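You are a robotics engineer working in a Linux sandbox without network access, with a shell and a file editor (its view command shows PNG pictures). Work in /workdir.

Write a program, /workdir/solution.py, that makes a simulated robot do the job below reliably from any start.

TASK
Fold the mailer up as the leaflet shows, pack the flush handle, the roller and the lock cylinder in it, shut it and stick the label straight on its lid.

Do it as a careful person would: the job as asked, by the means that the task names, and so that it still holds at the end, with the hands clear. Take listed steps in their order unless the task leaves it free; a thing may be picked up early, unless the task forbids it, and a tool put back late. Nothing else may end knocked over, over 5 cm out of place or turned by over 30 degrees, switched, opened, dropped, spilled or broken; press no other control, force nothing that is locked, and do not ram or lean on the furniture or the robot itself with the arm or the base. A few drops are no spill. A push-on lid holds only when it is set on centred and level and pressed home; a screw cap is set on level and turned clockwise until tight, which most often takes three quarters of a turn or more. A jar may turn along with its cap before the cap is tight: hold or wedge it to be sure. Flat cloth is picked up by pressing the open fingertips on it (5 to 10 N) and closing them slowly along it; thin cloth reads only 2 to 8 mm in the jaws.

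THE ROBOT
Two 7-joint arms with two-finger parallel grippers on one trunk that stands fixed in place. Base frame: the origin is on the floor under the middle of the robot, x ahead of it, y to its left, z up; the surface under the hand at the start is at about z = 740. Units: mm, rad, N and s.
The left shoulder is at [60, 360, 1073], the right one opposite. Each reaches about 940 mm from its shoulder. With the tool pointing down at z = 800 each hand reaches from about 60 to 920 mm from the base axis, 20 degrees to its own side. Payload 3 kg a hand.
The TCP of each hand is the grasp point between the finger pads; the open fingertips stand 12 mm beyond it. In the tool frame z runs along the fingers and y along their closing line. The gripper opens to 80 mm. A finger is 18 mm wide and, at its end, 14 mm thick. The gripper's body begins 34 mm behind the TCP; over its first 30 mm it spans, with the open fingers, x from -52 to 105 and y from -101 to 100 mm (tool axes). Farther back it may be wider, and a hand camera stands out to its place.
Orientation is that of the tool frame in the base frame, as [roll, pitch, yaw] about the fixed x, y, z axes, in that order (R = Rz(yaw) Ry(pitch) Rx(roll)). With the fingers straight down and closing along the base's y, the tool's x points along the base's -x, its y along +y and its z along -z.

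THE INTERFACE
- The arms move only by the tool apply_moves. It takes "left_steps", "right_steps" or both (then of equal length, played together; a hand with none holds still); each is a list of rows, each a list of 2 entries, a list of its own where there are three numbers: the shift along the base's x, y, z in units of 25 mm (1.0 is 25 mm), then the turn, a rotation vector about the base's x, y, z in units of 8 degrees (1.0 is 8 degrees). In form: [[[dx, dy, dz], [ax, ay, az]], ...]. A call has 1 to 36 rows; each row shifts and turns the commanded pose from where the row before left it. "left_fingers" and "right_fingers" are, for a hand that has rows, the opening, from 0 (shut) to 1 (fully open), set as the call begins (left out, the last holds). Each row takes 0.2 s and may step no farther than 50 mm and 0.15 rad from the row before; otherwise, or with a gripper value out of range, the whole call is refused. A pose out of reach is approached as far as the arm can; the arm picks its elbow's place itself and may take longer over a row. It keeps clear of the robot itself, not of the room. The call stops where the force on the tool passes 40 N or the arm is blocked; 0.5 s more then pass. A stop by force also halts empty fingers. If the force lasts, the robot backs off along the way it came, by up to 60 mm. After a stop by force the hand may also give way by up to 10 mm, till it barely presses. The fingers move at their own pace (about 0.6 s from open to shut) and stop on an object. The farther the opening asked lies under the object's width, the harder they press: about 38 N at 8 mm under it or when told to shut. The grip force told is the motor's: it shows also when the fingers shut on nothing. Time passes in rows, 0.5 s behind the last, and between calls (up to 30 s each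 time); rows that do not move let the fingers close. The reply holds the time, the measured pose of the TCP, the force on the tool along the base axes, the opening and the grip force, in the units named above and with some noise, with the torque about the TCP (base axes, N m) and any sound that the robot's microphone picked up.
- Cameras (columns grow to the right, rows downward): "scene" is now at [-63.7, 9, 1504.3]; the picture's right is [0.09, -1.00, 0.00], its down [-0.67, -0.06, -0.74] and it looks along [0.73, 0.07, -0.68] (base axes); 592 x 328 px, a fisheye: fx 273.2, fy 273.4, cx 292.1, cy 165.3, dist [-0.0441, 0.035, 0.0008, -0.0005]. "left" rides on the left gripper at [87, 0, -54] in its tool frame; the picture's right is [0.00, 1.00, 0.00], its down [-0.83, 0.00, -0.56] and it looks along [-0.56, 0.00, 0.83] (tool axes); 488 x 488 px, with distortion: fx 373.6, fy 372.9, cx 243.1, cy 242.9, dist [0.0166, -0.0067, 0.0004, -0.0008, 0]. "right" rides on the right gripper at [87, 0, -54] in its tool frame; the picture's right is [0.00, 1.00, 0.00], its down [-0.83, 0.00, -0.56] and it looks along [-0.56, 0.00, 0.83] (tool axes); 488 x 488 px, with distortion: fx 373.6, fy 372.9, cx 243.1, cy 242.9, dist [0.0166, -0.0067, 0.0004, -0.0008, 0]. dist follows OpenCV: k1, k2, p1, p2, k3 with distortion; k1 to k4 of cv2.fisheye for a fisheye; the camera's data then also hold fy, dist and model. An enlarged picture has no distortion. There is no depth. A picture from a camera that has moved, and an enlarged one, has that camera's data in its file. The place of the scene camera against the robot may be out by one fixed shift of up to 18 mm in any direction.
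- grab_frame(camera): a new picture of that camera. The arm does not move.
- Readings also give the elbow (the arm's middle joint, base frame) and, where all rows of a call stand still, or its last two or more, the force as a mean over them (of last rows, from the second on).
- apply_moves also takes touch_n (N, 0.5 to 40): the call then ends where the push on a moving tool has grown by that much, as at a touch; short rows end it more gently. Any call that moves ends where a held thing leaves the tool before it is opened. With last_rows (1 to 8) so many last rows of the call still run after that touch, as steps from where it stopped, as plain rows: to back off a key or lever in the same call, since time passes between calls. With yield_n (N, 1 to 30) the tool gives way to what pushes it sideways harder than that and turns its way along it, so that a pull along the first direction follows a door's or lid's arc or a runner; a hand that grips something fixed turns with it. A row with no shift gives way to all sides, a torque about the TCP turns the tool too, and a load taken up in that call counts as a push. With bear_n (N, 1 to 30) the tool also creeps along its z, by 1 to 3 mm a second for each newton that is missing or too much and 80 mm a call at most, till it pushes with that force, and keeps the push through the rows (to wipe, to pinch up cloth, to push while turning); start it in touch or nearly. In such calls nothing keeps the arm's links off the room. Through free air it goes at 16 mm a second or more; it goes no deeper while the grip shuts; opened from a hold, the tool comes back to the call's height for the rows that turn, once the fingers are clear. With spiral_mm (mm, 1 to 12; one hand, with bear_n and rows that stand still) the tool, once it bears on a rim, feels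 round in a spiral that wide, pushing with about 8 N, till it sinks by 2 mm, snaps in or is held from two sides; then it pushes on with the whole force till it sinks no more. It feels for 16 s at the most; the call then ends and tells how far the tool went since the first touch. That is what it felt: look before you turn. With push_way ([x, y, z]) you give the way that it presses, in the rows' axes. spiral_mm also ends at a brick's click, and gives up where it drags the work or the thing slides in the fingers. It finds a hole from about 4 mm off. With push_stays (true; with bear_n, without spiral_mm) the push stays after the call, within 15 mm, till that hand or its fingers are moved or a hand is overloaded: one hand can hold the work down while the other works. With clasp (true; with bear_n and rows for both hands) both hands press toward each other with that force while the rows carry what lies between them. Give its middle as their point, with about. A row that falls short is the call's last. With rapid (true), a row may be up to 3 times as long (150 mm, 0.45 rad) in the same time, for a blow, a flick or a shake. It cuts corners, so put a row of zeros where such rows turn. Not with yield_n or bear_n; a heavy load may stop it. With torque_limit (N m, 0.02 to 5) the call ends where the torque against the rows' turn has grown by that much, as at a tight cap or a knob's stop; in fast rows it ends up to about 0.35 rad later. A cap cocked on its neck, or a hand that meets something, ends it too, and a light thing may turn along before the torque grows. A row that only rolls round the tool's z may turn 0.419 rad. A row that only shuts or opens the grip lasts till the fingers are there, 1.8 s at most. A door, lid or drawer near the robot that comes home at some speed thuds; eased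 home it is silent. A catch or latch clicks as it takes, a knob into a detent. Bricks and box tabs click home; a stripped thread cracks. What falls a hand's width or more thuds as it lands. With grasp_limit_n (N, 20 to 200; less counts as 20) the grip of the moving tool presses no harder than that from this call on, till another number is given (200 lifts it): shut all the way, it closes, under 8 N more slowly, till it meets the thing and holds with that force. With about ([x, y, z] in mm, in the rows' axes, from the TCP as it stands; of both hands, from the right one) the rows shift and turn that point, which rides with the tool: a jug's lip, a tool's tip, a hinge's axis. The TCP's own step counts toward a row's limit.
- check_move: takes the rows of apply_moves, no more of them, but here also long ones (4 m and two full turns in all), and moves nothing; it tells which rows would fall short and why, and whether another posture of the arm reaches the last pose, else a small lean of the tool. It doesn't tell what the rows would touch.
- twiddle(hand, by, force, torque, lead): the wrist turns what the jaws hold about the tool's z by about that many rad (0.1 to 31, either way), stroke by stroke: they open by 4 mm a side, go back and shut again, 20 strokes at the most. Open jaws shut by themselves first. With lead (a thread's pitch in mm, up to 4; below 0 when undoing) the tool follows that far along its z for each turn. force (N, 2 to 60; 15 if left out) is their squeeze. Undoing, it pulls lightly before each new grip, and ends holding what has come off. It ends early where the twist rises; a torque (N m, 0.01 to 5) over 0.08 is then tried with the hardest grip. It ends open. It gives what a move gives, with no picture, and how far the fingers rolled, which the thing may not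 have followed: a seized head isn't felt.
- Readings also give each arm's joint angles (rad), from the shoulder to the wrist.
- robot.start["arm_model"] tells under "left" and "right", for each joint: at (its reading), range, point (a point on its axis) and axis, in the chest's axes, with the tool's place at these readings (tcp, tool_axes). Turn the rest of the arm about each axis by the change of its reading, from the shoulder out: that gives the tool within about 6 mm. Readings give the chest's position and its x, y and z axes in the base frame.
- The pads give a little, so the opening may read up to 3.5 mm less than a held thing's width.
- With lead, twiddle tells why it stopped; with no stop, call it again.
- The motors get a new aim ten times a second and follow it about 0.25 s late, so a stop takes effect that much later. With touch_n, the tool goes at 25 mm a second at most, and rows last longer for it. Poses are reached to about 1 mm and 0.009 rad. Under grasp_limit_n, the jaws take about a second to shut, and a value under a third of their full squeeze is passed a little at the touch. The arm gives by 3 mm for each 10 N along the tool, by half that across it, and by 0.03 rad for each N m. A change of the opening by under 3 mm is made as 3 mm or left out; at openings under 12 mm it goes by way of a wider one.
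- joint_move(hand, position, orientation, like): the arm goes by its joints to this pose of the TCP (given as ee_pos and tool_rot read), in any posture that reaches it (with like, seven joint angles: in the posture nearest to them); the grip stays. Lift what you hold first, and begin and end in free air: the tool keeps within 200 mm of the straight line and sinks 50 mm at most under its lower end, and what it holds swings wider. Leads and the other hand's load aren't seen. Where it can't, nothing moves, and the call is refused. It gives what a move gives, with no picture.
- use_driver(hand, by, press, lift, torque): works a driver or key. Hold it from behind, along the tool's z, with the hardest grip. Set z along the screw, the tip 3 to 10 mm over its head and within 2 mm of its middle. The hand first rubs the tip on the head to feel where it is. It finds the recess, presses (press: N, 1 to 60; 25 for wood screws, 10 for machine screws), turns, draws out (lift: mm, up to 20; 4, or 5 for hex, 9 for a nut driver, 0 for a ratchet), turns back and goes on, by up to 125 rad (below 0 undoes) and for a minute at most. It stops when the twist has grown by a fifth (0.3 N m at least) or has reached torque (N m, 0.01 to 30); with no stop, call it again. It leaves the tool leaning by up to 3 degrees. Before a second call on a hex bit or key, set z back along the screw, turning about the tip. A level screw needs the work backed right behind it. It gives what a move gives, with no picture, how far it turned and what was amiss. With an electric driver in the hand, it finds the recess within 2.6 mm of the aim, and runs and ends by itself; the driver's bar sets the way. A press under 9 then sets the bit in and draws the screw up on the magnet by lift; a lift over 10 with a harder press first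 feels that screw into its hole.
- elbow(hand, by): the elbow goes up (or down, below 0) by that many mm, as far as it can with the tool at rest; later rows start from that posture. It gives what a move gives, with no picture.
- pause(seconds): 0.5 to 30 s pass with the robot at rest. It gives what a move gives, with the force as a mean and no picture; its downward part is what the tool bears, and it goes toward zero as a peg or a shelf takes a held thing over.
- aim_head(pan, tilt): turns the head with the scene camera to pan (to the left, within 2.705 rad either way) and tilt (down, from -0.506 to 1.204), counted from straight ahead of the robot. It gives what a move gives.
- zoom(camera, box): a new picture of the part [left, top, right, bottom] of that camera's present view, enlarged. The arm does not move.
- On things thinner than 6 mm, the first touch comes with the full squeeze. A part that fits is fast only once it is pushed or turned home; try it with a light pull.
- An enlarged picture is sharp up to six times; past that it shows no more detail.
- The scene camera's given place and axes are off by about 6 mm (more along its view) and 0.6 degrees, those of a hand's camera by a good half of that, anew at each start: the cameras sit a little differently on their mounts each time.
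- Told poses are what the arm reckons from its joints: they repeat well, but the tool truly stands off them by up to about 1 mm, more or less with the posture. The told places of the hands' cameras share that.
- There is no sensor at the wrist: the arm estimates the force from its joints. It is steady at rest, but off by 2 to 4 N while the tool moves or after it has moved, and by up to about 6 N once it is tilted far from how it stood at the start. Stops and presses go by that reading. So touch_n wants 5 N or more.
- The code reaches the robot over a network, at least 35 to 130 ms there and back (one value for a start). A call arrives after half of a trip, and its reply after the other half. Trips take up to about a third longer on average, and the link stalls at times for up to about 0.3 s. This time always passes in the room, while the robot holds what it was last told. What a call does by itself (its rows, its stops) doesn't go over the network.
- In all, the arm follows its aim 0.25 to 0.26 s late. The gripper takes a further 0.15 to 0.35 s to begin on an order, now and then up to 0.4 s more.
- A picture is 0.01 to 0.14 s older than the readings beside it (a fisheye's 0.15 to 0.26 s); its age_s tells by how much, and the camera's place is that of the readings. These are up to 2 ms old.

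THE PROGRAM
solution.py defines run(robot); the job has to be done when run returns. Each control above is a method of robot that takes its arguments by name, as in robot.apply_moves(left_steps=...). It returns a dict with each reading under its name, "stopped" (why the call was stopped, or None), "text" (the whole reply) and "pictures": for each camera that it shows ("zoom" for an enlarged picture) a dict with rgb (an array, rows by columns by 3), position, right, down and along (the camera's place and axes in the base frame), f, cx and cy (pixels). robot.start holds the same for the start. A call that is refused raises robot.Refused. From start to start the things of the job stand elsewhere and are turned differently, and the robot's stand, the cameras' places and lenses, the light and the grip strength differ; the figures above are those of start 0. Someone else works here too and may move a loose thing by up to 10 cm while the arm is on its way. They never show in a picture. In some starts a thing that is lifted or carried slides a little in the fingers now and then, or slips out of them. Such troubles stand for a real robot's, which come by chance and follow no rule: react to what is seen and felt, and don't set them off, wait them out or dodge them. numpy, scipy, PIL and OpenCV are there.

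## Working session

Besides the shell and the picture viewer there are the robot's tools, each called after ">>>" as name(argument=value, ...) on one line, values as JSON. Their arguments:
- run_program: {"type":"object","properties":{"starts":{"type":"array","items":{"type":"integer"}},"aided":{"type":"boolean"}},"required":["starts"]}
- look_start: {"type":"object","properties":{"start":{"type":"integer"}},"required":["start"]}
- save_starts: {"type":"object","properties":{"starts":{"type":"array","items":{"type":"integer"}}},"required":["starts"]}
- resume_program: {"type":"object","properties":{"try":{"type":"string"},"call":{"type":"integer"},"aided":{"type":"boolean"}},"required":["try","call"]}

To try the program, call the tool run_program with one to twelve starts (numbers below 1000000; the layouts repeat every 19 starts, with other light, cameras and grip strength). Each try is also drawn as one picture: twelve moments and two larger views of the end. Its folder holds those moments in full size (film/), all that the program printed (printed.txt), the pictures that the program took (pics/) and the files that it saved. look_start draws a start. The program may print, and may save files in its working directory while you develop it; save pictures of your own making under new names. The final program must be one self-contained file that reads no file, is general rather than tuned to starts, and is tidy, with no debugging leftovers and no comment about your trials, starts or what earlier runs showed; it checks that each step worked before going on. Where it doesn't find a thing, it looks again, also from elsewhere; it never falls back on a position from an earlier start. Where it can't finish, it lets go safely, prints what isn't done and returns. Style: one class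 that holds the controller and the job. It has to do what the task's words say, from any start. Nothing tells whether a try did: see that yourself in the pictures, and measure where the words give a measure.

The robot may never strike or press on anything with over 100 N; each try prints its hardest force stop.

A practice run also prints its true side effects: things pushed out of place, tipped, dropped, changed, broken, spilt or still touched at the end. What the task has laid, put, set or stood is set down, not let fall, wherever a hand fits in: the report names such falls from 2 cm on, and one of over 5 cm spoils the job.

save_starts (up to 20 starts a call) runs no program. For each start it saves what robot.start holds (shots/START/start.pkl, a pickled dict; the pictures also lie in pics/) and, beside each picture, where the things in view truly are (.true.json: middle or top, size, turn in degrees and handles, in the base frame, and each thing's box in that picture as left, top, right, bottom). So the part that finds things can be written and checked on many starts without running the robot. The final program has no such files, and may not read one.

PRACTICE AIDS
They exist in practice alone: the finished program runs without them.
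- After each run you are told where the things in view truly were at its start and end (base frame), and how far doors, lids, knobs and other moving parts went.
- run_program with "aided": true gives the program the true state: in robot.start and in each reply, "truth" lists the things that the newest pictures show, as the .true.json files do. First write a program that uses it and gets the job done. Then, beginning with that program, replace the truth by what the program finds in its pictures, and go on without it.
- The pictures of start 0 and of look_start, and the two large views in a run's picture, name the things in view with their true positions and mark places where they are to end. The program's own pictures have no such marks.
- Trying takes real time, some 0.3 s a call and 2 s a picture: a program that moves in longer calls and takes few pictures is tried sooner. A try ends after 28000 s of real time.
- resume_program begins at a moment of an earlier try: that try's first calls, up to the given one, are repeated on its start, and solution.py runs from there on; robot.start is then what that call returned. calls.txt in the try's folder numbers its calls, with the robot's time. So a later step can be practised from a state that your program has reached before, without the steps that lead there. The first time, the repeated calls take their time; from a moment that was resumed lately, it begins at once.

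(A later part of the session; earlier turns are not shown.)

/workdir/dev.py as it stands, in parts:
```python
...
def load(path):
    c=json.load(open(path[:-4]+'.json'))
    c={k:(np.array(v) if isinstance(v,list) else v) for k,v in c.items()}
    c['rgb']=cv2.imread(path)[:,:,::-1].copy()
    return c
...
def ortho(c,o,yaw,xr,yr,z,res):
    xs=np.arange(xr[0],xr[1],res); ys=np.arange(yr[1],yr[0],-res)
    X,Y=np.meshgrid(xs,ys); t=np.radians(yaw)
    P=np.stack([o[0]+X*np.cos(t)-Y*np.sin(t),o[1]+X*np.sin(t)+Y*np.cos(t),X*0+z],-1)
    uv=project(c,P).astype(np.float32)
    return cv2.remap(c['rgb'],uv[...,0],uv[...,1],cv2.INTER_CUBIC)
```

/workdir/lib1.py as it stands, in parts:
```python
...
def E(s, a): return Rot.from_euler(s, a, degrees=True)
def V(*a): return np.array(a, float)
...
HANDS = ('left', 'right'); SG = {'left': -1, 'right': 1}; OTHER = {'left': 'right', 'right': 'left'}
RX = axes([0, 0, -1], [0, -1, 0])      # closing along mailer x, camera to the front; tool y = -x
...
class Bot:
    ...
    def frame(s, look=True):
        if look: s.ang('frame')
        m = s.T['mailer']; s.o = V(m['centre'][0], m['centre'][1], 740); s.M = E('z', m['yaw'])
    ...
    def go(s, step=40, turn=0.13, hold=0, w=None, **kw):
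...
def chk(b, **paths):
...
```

```bash
cd /workdir && cat exp.py && cat dev.py && cat model.py && cat t1.py && cat mont.py && ls runs | tail -20 && ls shots/0 shots/0/pics
```

```text
def main(b):
    b.o = V(489, -64, 740); b.M = E('z', -92); h = 'right'; b.strict = False
    R = pitched(h, 90-38); C = ('left',)
    def P(hh): return at((20, 46-80+0.41*hh, 60.5+hh), R)
    b.go(right=P(62), left=cam_pose((20, 0, 75), (1, 0, -0.4), 250, (0, -1, 0)))
    for hh in (52, 35, 22, 13):
        b.go(right=P(hh), step=5, hold=1); b.st('h'); b.ang('h', C); lab(b)
    b.go(right=at((20, -28.7, 73.5), R, (0, 8*np.sign(R.apply([0,1,0])[2])*-1, 12)), w={h: 16}, hold=3); b.ang('open', C); lab(b)
    b.go(right=up(b.now(h), 0, (0, -12, 0)), step=3, hold=1); b.st('b'); b.ang('b', C); lab(b)
    b.go(right=up(b.now(h), 0, (0, -25, 0)), step=5, hold=1); b.st('b'); b.ang('b', C); lab(b)
    b.go(right=back(b.now(h), 50)); b.ang('b', C); lab(b)
import numpy as np, cv2, json
def load(path):
    c=json.load(open(path[:-4]+'.json'))
    c={k:(np.array(v) if isinstance(v,list) else v) for k,v in c.items()}
    c['rgb']=cv2.imread(path)[:,:,::-1].copy()
    return c
def project(c,P):
    d=np.asarray(P,float)-c['position']
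    x=d@c['right']; y=d@c['down']; z=d@c['along']
    a=x/z; b=y/z
    m=c.get('model')
    if m=='fisheye':
        r=np.hypot(a,b)+1e-12; t=np.arctan(r); k=c['dist']
        s=t*(1+k[0]*t**2+k[1]*t**4+k[2]*t**6+k[3]*t**8)/r
        a=a*s;b=b*s
    elif m=='radial':
        k1,k2,p1,p2,k3=c['dist']; r2=a*a+b*b; s=1+k1*r2+k2*r2**2+k3*r2**3
        a,b=a*s+2*p1*a*b+p2*(r2+2*a*a), b*s+p1*(r2+2*b*b)+2*p2*a*b
    return np.stack([c['f']*a+c['cx'],c.get('fy',c['f'])*b+c['cy']],-1)
def ortho(c,o,yaw,xr,yr,z,res):
    xs=np.arange(xr[0],xr[1],res); ys=np.arange(yr[1],yr[0],-res)
    X,Y=np.meshgrid(xs,ys); t=np.radians(yaw)
    P=np.stack([o[0]+X*np.cos(t)-Y*np.sin(t),o[1]+X*np.sin(t)+Y*np.cos(t),X*0+z],-1)
    uv=project(c,P).astype(np.float32)
    return cv2.remap(c['rgb'],uv[...,0],uv[...,1],cv2.INTER_CUBIC)
import numpy as np, cv2
exec(open('/workdir/lib1.py').read())
def sym(p): return p+[(-x, y) for x, y in p[::-1]]
# name: (parent, hinge point, hinge axis (positive folds up), polygon)
PAN = {'base': (None, None, None, sym([(108.3, -56.5), (108.3, 56.5)])),
 'front': ('base', (0, -56.5), (-1, 0), sym([(104.8, -56.5), (104.8, -115)])),
 'back': ('base', (0, 56.5), (1, 0), sym([(104.8, 56.5), (104.8, 115.5)])),
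 'lid': ('back', (0, 115.5), (1, 0), sym([(97, 115.5), (97, 225)])),
 'tuck': ('lid', (0, 225), (1, 0), sym([(91.5, 225), (91.5, 255), (75, 277)]))}
for S, s in (('L', -1), ('R', 1)):
    m = lambda p: [(s*x, y) for x, y in p]
    ear = [(104.8, 58.5), (156, 58.5), (156, 97), (130, 111), (104.8, 112)]
    PAN[S+'be'] = ('back', (s*104.8, 0), (0, -s), m(ear))
    PAN[S+'fe'] = ('front', (s*104.8, 0), (0, -s), m([(x, -y) for x, y in ear]))
    PAN[S+'outer'] = ('base', (s*108.3, 0), (0, -s), m([(108.3, -57.5), (167.3, -57.5), (167.3, 57.5), (108.3, 57.5)]))
    PAN[S+'top'] = (S+'outer', (s*167.3, 0), (0, -s), m([(167.3, -55), (174.2, -55), (174.2, 55), (167.3, 55)]))
    PAN[S+'inner'] = (S+'top', (s*174.2, 0), (0, -s), m([(174.2, -53), (231, -51), (231, 51), (174.2, 53)]))
    PAN[S+'wing'] = ('lid', (s*97, 0), (0, -s), m([(97, 118), (146, 163), (146, 200), (97, 218)]))
def tf(name, A):
    par, p, ax, _ = PAN[name]
    if par is None: return Rot.identity(), np.zeros(3)
    R0, t0 = tf(par, A); p = V(*p, 1.5); R = Rot.from_rotvec(np.radians(A.get(name, 0))*V(*ax, 0))
    return R0*R, t0+R0.apply(p-R.apply(p))
def _grid(poly):
    P = np.array(poly, np.float32); lo, hi = P.min(0), P.max(0)
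    g = np.stack(np.meshgrid(np.arange(lo[0], hi[0], 4), np.arange(lo[1], hi[1], 4)), -1).reshape(-1, 2)
    g = g[[cv2.pointPolygonTest(P, (float(a), float(b)), False) >= 0 for a, b in g]]
    e = np.concatenate([np.linspace(P[i], P[(i+1) % len(P)], int(np.linalg.norm(P[i]-P[(i+1) % len(P)])/2)+2) for i in range(len(P))])
    g = np.concatenate([g, e]); return np.c_[g, np.full(len(g), 1.5)]
GRID = {n: _grid(v[3]) for n, v in PAN.items()}
def boxes(w):
    B = {'body': ((-22, -100, -66), (22, 100, -34)), 'body2': ((-31, -100, -100), (31, 100, -48)), 'dark': ((-52, -18, -86), (-28, 18, -42)),
         'cam': ((72, -14, -74), (110, 14, -42)), 'brk': ((28, -12, -85), (80, 12, -58)), 'wrist': ((-45, -45, -230), (45, 45, -100))}
    for n, s in (('f+', 1), ('f-', -1)):
        for k, (t, z0, z1) in enumerate(((14, -7, 12), (17.5, -13, -7), (21, -19, -13), (24, -34, -19))):
            a, b_ = sorted((s*w/2, s*(w/2+t))); B[n+str(k)] = ((-9-0.5*k, a, z0), (9+0.5*k, b_, z1))
    return B
def sdf(P, lo, hi):
    d = np.maximum(np.array(lo)-P, P-np.array(hi)); return np.linalg.norm(np.maximum(d, 0), axis=1)+np.minimum(d.max(1), 0)
def clear(A, pose, w, thr=6, skip=(), extra=None):
    out = {}; B = boxes(w); Ri = pose[1].inv()
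    pts = {n: (lambda R, t: R.apply(GRID[n])+t)(*tf(n, A)) for n in PAN}
    pts.update(extra or {})
    for n, P in pts.items():
        P = Ri.apply(P-pose[0])
        for k, (lo, hi) in B.items():
            if k[0] == 'f' and n in skip: continue
            d = sdf(P, lo, hi).min()-1.5
            if d < thr and d < out.get(n, (99,))[0]: out[n] = (d, k)
    for k, (lo, hi) in B.items():
        C = np.array([[x, y, z] for x in (lo[0], hi[0]) for y in (lo[1], hi[1]) for z in (lo[2], hi[2])])
        d = (pose[1].apply(C)+pose[0])[:, 2].min()
        if d < thr and d < out.get('table', (99,))[0]: out['table'] = (d, k)
    return out
def sweep(tag, items, **kw):
    worst = {}
    for lab, A, pose, w in items:
        for n, (d, k) in clear(A, pose, w, **kw).items():
            if d < worst.get(n, (99,))[0]: worst[n] = (d, k, lab)
    print(tag, ' '.join('%s:%.0f(%s@%s)' % (n, *v) for n, v in worst.items()) or 'clear')
def draw(A, hands, name='v/a.png', sc=1.2):
    ims = []
    for i, j, sx in ((0, 1, 1), (0, 2, 1), (1, 2, 1)):
        im = np.full((520, 560, 3), 255, np.uint8); f = lambda P: np.c_[280+sc*P[:, i], (330 if j == 1 else 460)-sc*P[:, j]].astype(np.int32)
        for n in PAN:
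            R, t = tf(n, A); cv2.polylines(im, [f(R.apply([(*p, 1.5) for p in PAN[n][3]])+t)], True, (30, 90, 160), 1, cv2.LINE_AA)
        for (pose, w), col in zip(hands, ((200, 60, 0), (0, 140, 0))):
            for lo, hi in boxes(w).values():
                C = np.array([[x, y, z] for x in (lo[0], hi[0]) for y in (lo[1], hi[1]) for z in (lo[2], hi[2])])
                cv2.polylines(im, [cv2.convexHull(f(pose[1].apply(C)+pose[0]))], True, col, 1, cv2.LINE_AA)
        ims.append(im)
    cv2.imwrite(name, np.hstack(ims))
from model import *
def box(**k):
    A = dict(front=90, back=90)
    for S in 'LR': A.update({S+'outer': 90, S+'top': 90, S+'inner': 90, S+'fe': 90, S+'be': 90})
    A.update(k); return A
if __name__ == '__main__':
    sweep('tuck', [((l, t), box(lid=l, tuck=t), tuck_pose('left', l, t), 3) for l, t in ((0, 0), (-40, 50), (-85, 100), (-90, 112), (-95, 118), (-55, 68))], skip=('tuck',), thr=15)
    for lam in (-55, -35, 0):
      for T, yaw in ((55, 0), (45, 0), (55, -20), (45, -20), (65, 0)):
        sweep('wing %d %d %d' % (lam, T, yaw), [(a, box(lid=lam, tuck=68, Lwing=max(a, 0)), wing_pose('left', lam, a, T, yaw=yaw), 0) for a in range(-15, 151, 15)], skip=('Lwing',), thr=15)
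import cv2, numpy as np, sys
def mont(files, out, cols=3, scale=1.0, rot=False):
    a=[cv2.imread(f) for f in files]
    if rot: a=[cv2.rotate(x,cv2.ROTATE_180) for x in a]
    a=[cv2.resize(x,None,fx=scale,fy=scale,interpolation=cv2.INTER_AREA if scale<1 else cv2.INTER_CUBIC) for x in a]
    for x,f in zip(a,files): cv2.putText(x,f.split('/')[-1][:-4],(3,14),cv2.FONT_HERSHEY_SIMPLEX,0.5,(0,255,255),1)
    h=max(x.shape[0] for x in a); w=max(x.shape[1] for x in a)
    a=[np.pad(x,((0,h-x.shape[0]),(0,w-x.shape[1]),(0,0))) for x in a]
    while len(a)%cols: a.append(a[0]*0)
    cv2.imwrite(out,np.vstack([np.hstack(a[i:i+cols]) for i in range(0,len(a),cols)]))
if __name__=='__main__':
    mont(sys.argv[4:],sys.argv[1],int(sys.argv[2]),abs(float(sys.argv[3])),float(sys.argv[3])<0)
051_start10
052_start10
053_start10
054_start10
055_start10
056_start10
057_start10
058_start10
059_start10
060_start10
061_start10
062_start10
063_start10
064_start10
065_start10
066_start10
067_start10
068_start10
069_start10
070_start10
shots/0:
pics
start.pkl

shots/0/pics:
000_left.json
000_left.png
000_left.true.json
000_right.json
000_right.png
000_right.true.json
000_scene.json
000_scene.png
000_scene.true.json
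```

View /workdir/v/lay.png

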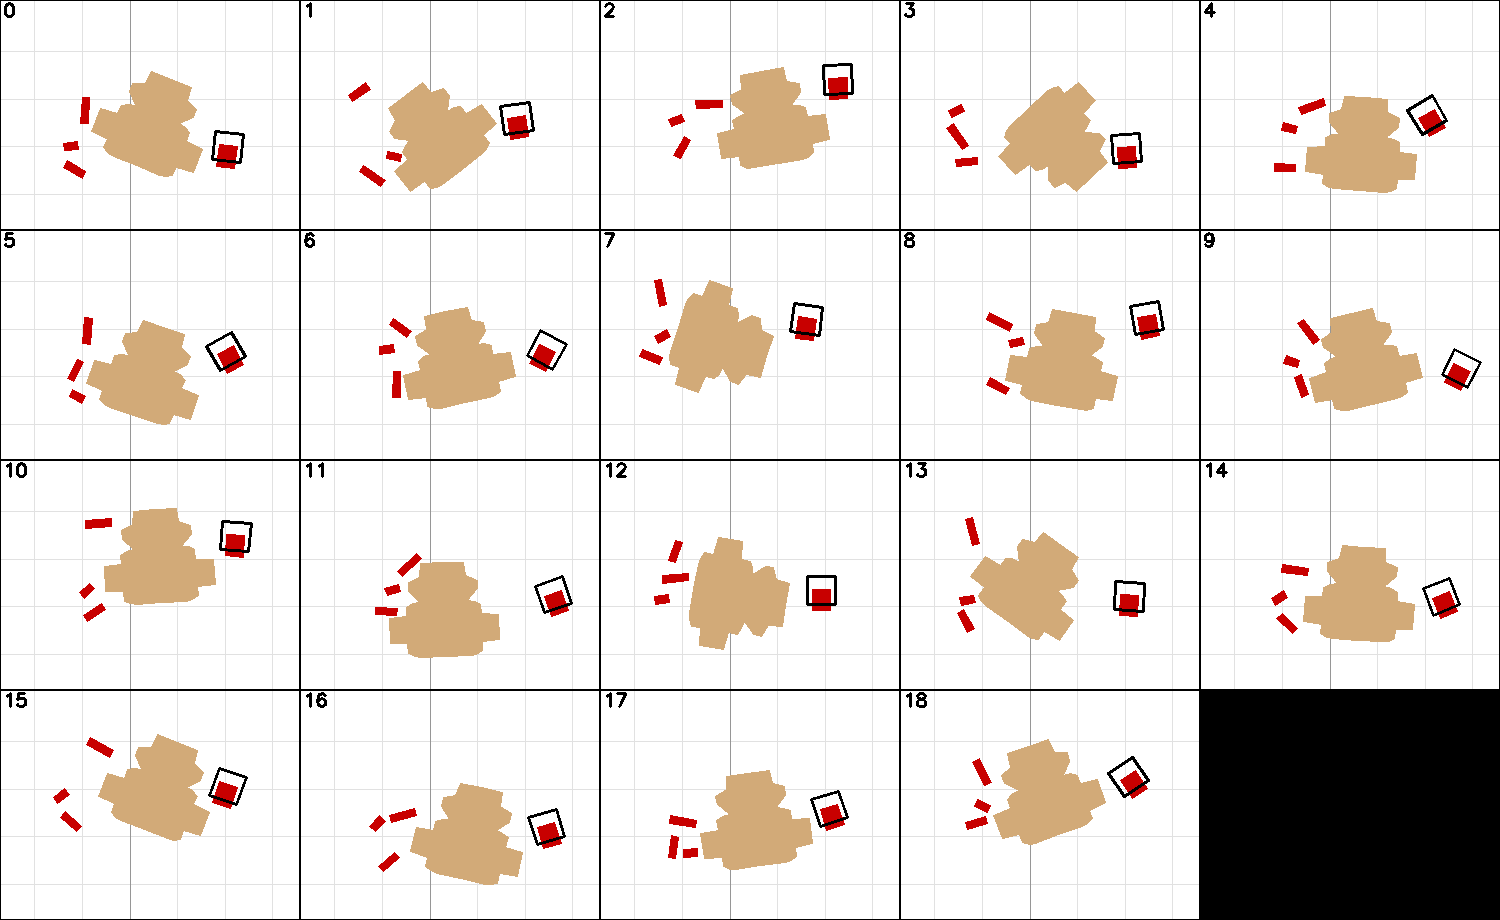

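View /workdir/shots/0/pics/000_scene.png

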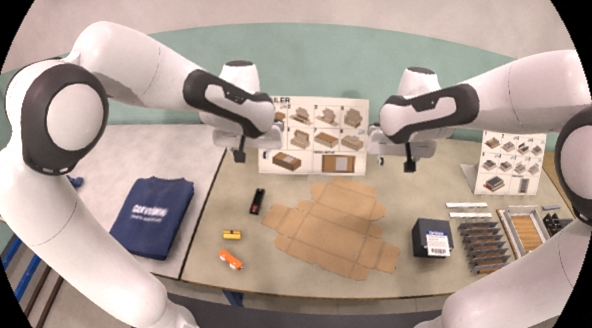

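```bash
cd /workdir && python3 - <<'E'
import json,cv2,numpy as np
from dev import *
ims=[]
for k in range(19):
    c=load(f'shots/{k}/pics/000_scene.png')
    im=ortho(c,(0,0),-90,(-700,750),(150,950),740,3.6)[:,:,::-1].copy()
    cv2.putText(im,str(k),(3,16),0,0.6,(0,0,255),2)
    ims.append(im)
ims.append(ims[0]*0)
cv2.imwrite('v/a.png',np.vstack([np.hstack(ims[i:i+4]) for i in range(0,20,4)]))
T=json.load(open('shots/0/pics/000_scene.true.json'))['things']
for t in T:
    if not t['name'].startswith('mailer '): print(json.dumps(t)[:260])
print(json.load(open('shots/0/pics/000_scene.json')))
E
```

```text
{"name": "mailer", "centre": [426.0, -71.0, 741.0], "size": [216.0, 113.0, 3.0], "yaw": -112.0, "tilt": 0, "foot_top_z": [740.0, 743.0], "box": [293, 212, 367, 265]}
{"name": "flush handle", "centre": [552.0, 188.0, 748.0], "size": [110.0, 32.0, 17.0], "yaw": 176.0, "tilt": 0, "foot_top_z": [740.0, 757.0], "box": [249, 189, 266, 216]}
{"name": "roller", "centre": [304.0, 232.0, 748.0], "size": [90.0, 31.0, 17.0], "yaw": -121.0, "tilt": 0, "foot_top_z": [740.0, 757.0], "box": [219, 249, 243, 270]}
{"name": "lock cylinder", "centre": [402.0, 248.0, 747.0], "size": [60.0, 32.0, 17.0], "yaw": -85.0, "tilt": 8, "foot_top_z": [737.0, 758.0], "box": [222, 230, 242, 239]}
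{"name": "label", "centre": [359.0, -407.0, 815.0], "size": [76.0, 90.0, 0.0], "yaw": -96.0, "tilt": 0, "foot_top_z": [814.0, 816.0], "box": [423, 228, 453, 260]}
{'position': [-63.7, 9.0, 1504.3], 'right': [0.089, -0.996, 0.0], 'down': [-0.6746, -0.0603, -0.7357], 'along': [0.7328, 0.0655, -0.6773], 'f': 273.2, 'cx': 292.1, 'cy': 165.3, 'fy': 273.4, 'dist': [-0.0441, 0.035, 0.0008, -0.0005], 'model': 'fisheye', 'age_s': 0.224}
```

View /workdir/v/a.png

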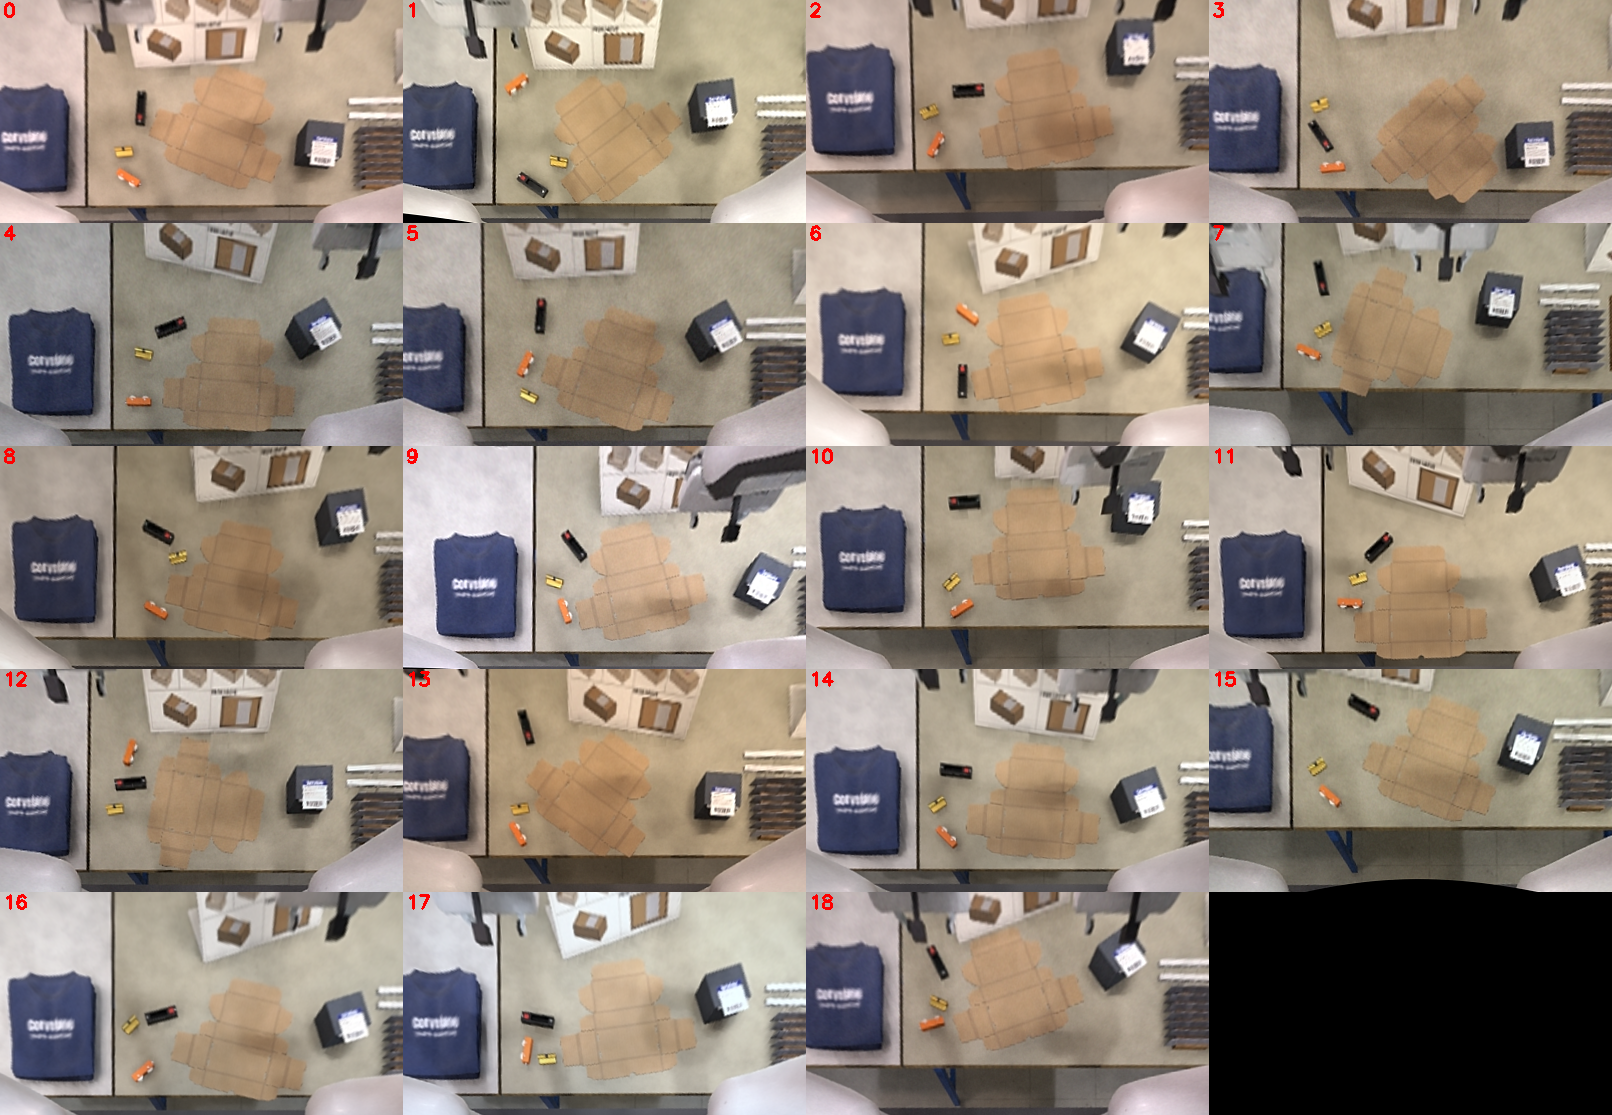

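```bash
cd /workdir
cat > exp.py <<'E'
def main(b):
    b.frame(look=False); b.strict = False
    r = b.robot
    m = b.T['mailer']; c = b.o + b.M.apply([0, 60, 0])
    b.o = V(c[0], c[1], 740); b.M = E('z', -90)
    away = {h: (V(SG[h]*400, 0, 300), RX) for h in HANDS}
    b.go(**away); print(b.r['pictures'].keys() if b.r.get('pictures') else None)
    s = r.grab_frame(camera='scene')
    z = r.zoom(camera='scene', box=[230, 150, 430, 310]); print({k: (v.shape if k == 'rgb' else v) for k, v in z['pictures']['zoom'].items()})
    z = r.zoom(camera='scene', box=[100, 100, 560, 328]); print({k: (v.shape if k == 'rgb' else v) for k, v in z['pictures']['zoom'].items()})
    z = r.zoom(camera='scene', box=[270, 190, 370, 290]); print({k: (v.shape if k == 'rgb' else v) for k, v in z['pictures']['zoom'].items()})
    for h in HANDS:
        for a in (-70, 0, 70):
            R = E('z', a)*E('x', -20)*RX
            d = R.apply([-0.56, 0, 0.83])
            P = (-380*d-R.apply([87, 0, -54]), R)
            print(h, a, chk(b, **{h: [P]}))
            b.go(**{h: P}); p = r.grab_frame(camera=h)
        b.go(**{h: away[h]})
    print({k: (v.shape if k == 'rgb' else v) for k, v in p['pictures'][h].items()})
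E
cat lib1.py exp.py > solution.py; python3 -c "
import json
print([ [t['foot_top_z'] for t in json.load(open(f'shots/{k}/pics/000_scene.true.json'))['things'] if t['name']=='mailer'] for k in range(19)])"
```

```text
[[[740.0, 743.0]], [[740.0, 743.0]], [[740.0, 743.0]], [[740.0, 743.0]], [[740.0, 743.0]], [[740.0, 743.0]], [[740.0, 743.0]], [[740.0, 743.0]], [[740.0, 743.0]], [[740.0, 743.0]], [[740.0, 743.0]], [[740.0, 743.0]], [[740.0, 743.0]], [[740.0, 743.0]], [[740.0, 743.0]], [[740.0, 743.0]], [[740.0, 743.0]], [[740.0, 743.0]], [[740.0, 743.0]]]
```

>>> run_program(starts=[8], aided=true)

```text
start 8: the program ran to its end; ended at 26 s after 25 calls; force stops 0; side effects: none; picture: runs/071_start8/film.png
truly, at the start (base frame, mm): mailer middle [393.0, -132.0, 741.0], turned -101.0 degrees; flush handle middle [630.0, 128.0, 748.0], turned -118.0 degrees; mailer inside top [397.0, -133.0, 743.0], turned -101.0 degrees; roller middle [360.0, 135.0, 748.0], turned 61.0 degrees; lock cylinder middle [544.0, 58.0, 747.0], turned -77.0 degrees; label middle [609.0, -498.0, 815.0], turned -80.0 degrees; mailer right lid wing middle [538.0, -282.0, 741.0], turned to 0.0 degrees (shut 90.0, open 0.0); mailer right back ear middle [451.0, -276.0, 741.0], turned to 0.0 degrees (shut 90.0, open 0.0); mailer left lid wing middle [585.0, -50.0, 741.0], turned to 0.0 degrees (shut 90.0, open 0.0); label feeder middle [646.0, -491.0, 777.0], turned -80.0 degrees; mailer right wall top middle [360.0, -300.0, 741.0], turned to 0.0 degrees (shut 90.0, open 0.0); mailer right outer wall middle [366.0, -267.0, 741.0], turned to 0.0 degrees (shut 90.0, open 0.0); mailer right inner wall middle [353.0, -331.0, 741.0], turned to 0.0 degrees (shut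 90.0, open 0.0); mailer lid middle [560.0, -166.0, 741.0], turned to -0.0 degrees (shut 90.0, open 0.0); mailer left back ear middle [502.0, -22.0, 741.0], turned to 0.0 degrees (shut 90.0, open 0.0); mailer back wall middle [478.0, -149.0, 741.0], turned to -0.0 degrees (shut 90.0, open 0.0)
truly, at the end (base frame, mm): mailer middle [393.0, -132.0, 741.0], turned -101.0 degrees; flush handle middle [630.0, 128.0, 748.0], turned -118.0 degrees; mailer inside top [397.0, -133.0, 743.0], turned -101.0 degrees; roller middle [360.0, 135.0, 748.0], turned 61.0 degrees; lock cylinder middle [544.0, 58.0, 747.0], turned -77.0 degrees; label middle [609.0, -498.0, 815.0], turned -80.0 degrees; label feeder middle [646.0, -491.0, 777.0], turned -80.0 degrees; louvre slat middle [451.0, -745.0, 764.0], turned -90.0 degrees; louvre slat middle [481.0, -745.0, 764.0], turned -90.0 degrees; louvre slat middle [421.0, -745.0, 764.0], turned -90.0 degrees; louvre slat middle [511.0, -745.0, 764.0], turned -90.0 degrees; louvre slat middle [391.0, -745.0, 764.0], turned -90.0 degrees; folded blue work t-shirt middle [508.0, 480.0, 769.0], turned -89.0 degrees; mailer left inner wall middle [434.0, 67.0, 741.0], turned to 0.0 degrees (shut 90.0, open 0.0); louvre slat middle [361.0, -745.0, 764.0], turned -90.0 degrees; louvre slat middle [331.0, -745.0, 764.0], turned -90.0 degrees
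truly, parts that move: mailer right lid wing turns from 90 (shut) to 0 (open) degrees: 0 at the start, 0 to 0 on the way, 0 at the end; mailer right back ear turns from 90 (shut) to 0 (open) degrees: 0 at the start, 0 to 0 on the way, 0 at the end; mailer left lid wing turns from 90 (shut) to 0 (open) degrees: 0 at the start, 0 to 0 on the way, 0 at the end; mailer right wall top turns from 90 (shut) to 0 (open) degrees: 0 at the start, 0 to 0 on the way, 0 at the end; mailer right outer wall turns from 90 (shut) to 0 (open) degrees: 0 at the start, 0 to 0 on the way, 0 at the end; mailer right inner wall turns from 90 (shut) to 0 (open) degrees: 0 at the start, 0 to 0 on the way, 0 at the end; mailer lid turns from 90 (shut) to 0 (open) degrees: -0 at the start, -0 to -0 on the way, -0 at the end; mailer left back ear turns from 90 (shut) to 0 (open) degrees: 0 at the start, 0 to 0 on the way, 0 at the end
None
{'position': array([ -79.1,  -19.4, 1485.8]), 'right': array([-0.2, -1. ,  0. ]), 'down': array([-0.8,  0.2, -0.6]), 'along': array([ 0.6, -0.1, -0.8]), 'f': 663.8, 'cx': 172.4, 'cy': 96.6, 'age_s': 0.164, 'rgb': (592, 592, 3)}
{'position': array([ -79.3,  -19.4, 1485.7]), 'right': array([-0.2, -1. ,  0. ]), 'down': array([-0.8,  0.2, -0.6]), 'along': array([ 0.6, -0.1, -0.8]), 'f': 186.7, 'cx': 191.6, 'cy': 191.6, 'age_s': 0.181, 'rgb': (592, 592, 3)}
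{'position': array([ -79.1,  -19.5, 1485.8]), 'right': array([-0.2, -1. ,  0. ]), 'down': array([-0.8,  0.2, -0.6]), 'along': array([ 0.6, -0.1, -0.8]), 'f': 1405.3, 'cx': 132.7, 'cy': -128.0, 'age_s': 0.175, 'rgb': (592, 592, 3)}
left -70 ok
left 0 ok
left 70 ok
right -70 ok
right 0 ok
right 70 ok
{'position': array([ 420.9, -229.7, 1109. ]), 'right': array([-0.9,  0.3,  0. ]), 'down': array([0.3, 0.9, 0.2]), 'along': array([ 0.1,  0.2, -1. ]), 'f': 373.6, 'cx': 243.1, 'cy': 242.9, 'fy': 372.9, 'dist': array([ 0., -0.,  0., -0.,  0.]), 'model': 'radial', 'age_s': 0.137, 'rgb': (488, 488, 3)}
```

```bash
cd /workdir && ls runs/071_start8/pics | grep png | tr '\n' ' ' && cd runs/071_start8/pics && python3 ../../../mont.py /workdir/v/a.png 3 0.9 $(ls *zoom.png | head -1) $(ls *zoom.png | tail -1) $(ls *left.png | tail -3 | head -2) $(ls *right.png | tail -2)
```

```text
000_left.png 000_right.png 000_scene.png 002_scene.png 003_zoom.png 004_zoom.png 005_zoom.png 008_left.png 012_left.png 015_left.png 020_right.png 024_right.png 027_right.png 
```

View /workdir/v/a.png

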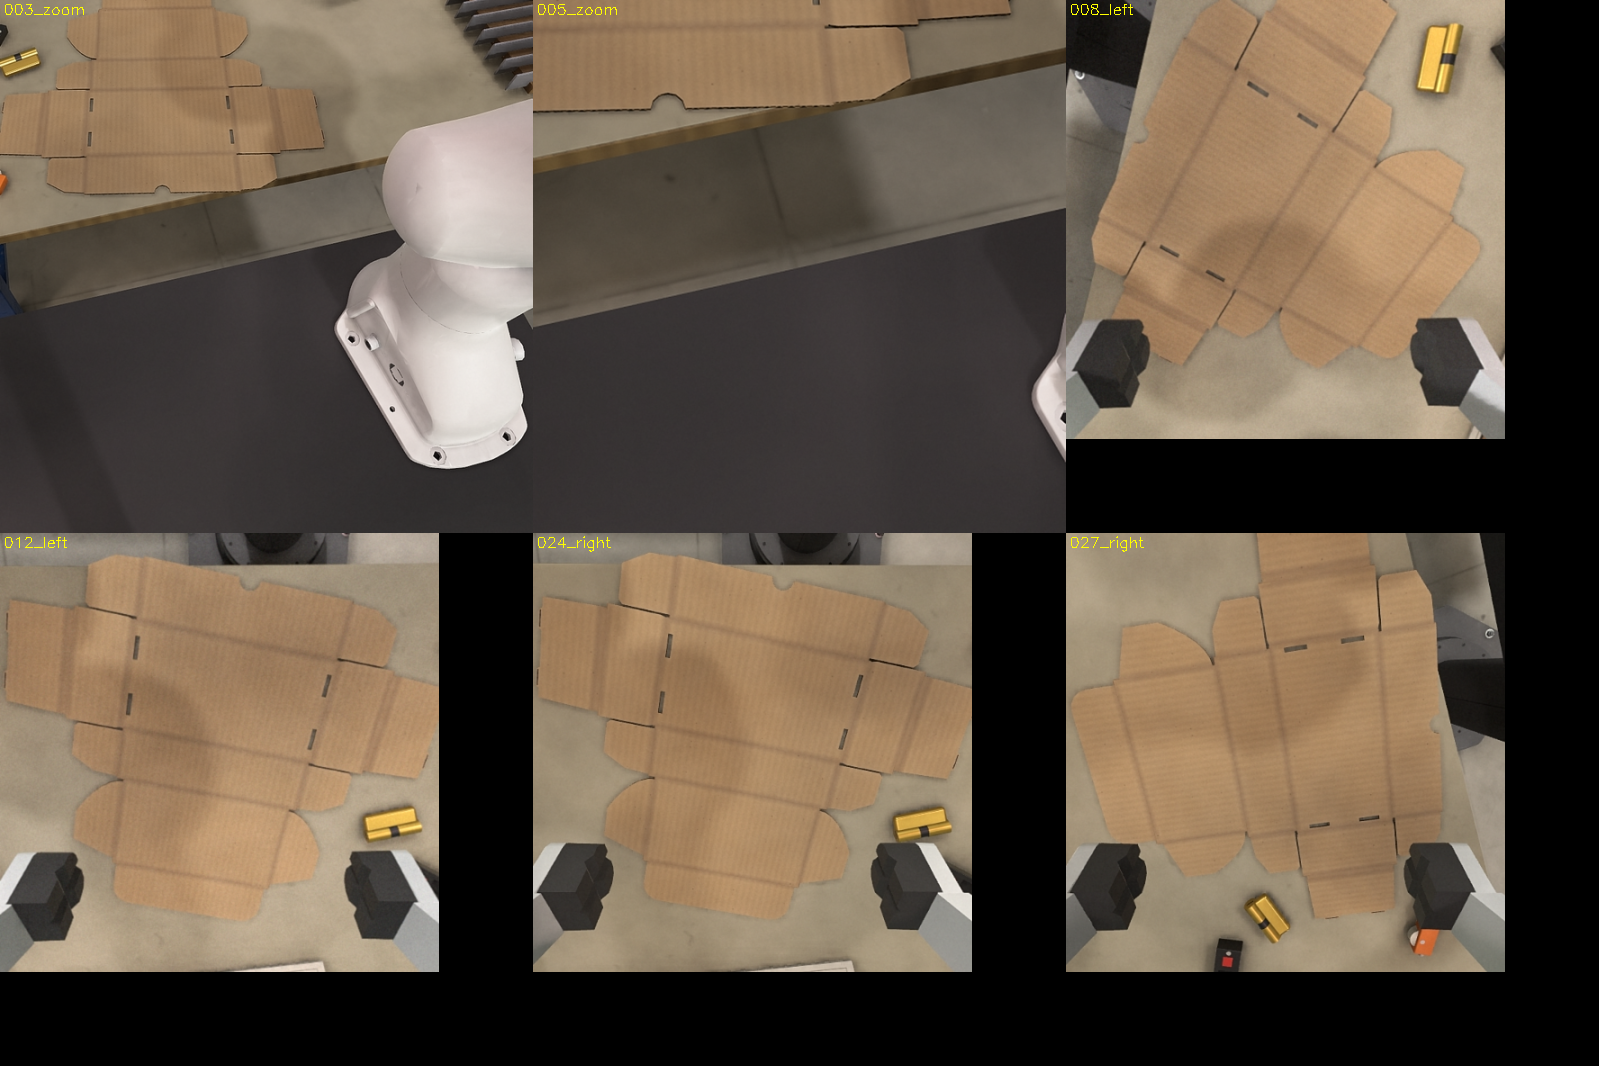

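```bash
cd /workdir && cat > t.py <<'E'
from dev import *
import sys
c=load('runs/071_start8/pics/024_right.png')
def view(c,o,yaw,xr,yr,res):
    im=ortho(c,o,yaw,xr,yr,743,res).astype(np.float32)
    g=np.log(im[...,0]+4)-np.log(im[...,1]+4)
    return im,g
im,g=view(c,(393,-132),-101,(-250,250),(-130,290),0.5)
G=np.clip((g-0.05)*1100,0,255).astype(np.uint8)
im=im.astype(np.uint8)[:,:,::-1].copy()
G=cv2.cvtColor(G,cv2.COLOR_GRAY2BGR)
for x in range(-240,250,20):
    for y in range(-120,290,20):
        p=(int((x+250)*2),int((290-y)*2))
        for q in (im,G): cv2.circle(q,p,2 if x%100==0 and y%100==0 else 1,(255,0,0),-1)
out=np.hstack([im[:,:520],G[:,:520]])
cv2.imwrite('v/a.png',cv2.resize(out,None,fx=1.3,fy=1.3,interpolation=cv2.INTER_CUBIC))
E
python3 t.py
```

```text
(no output)
```

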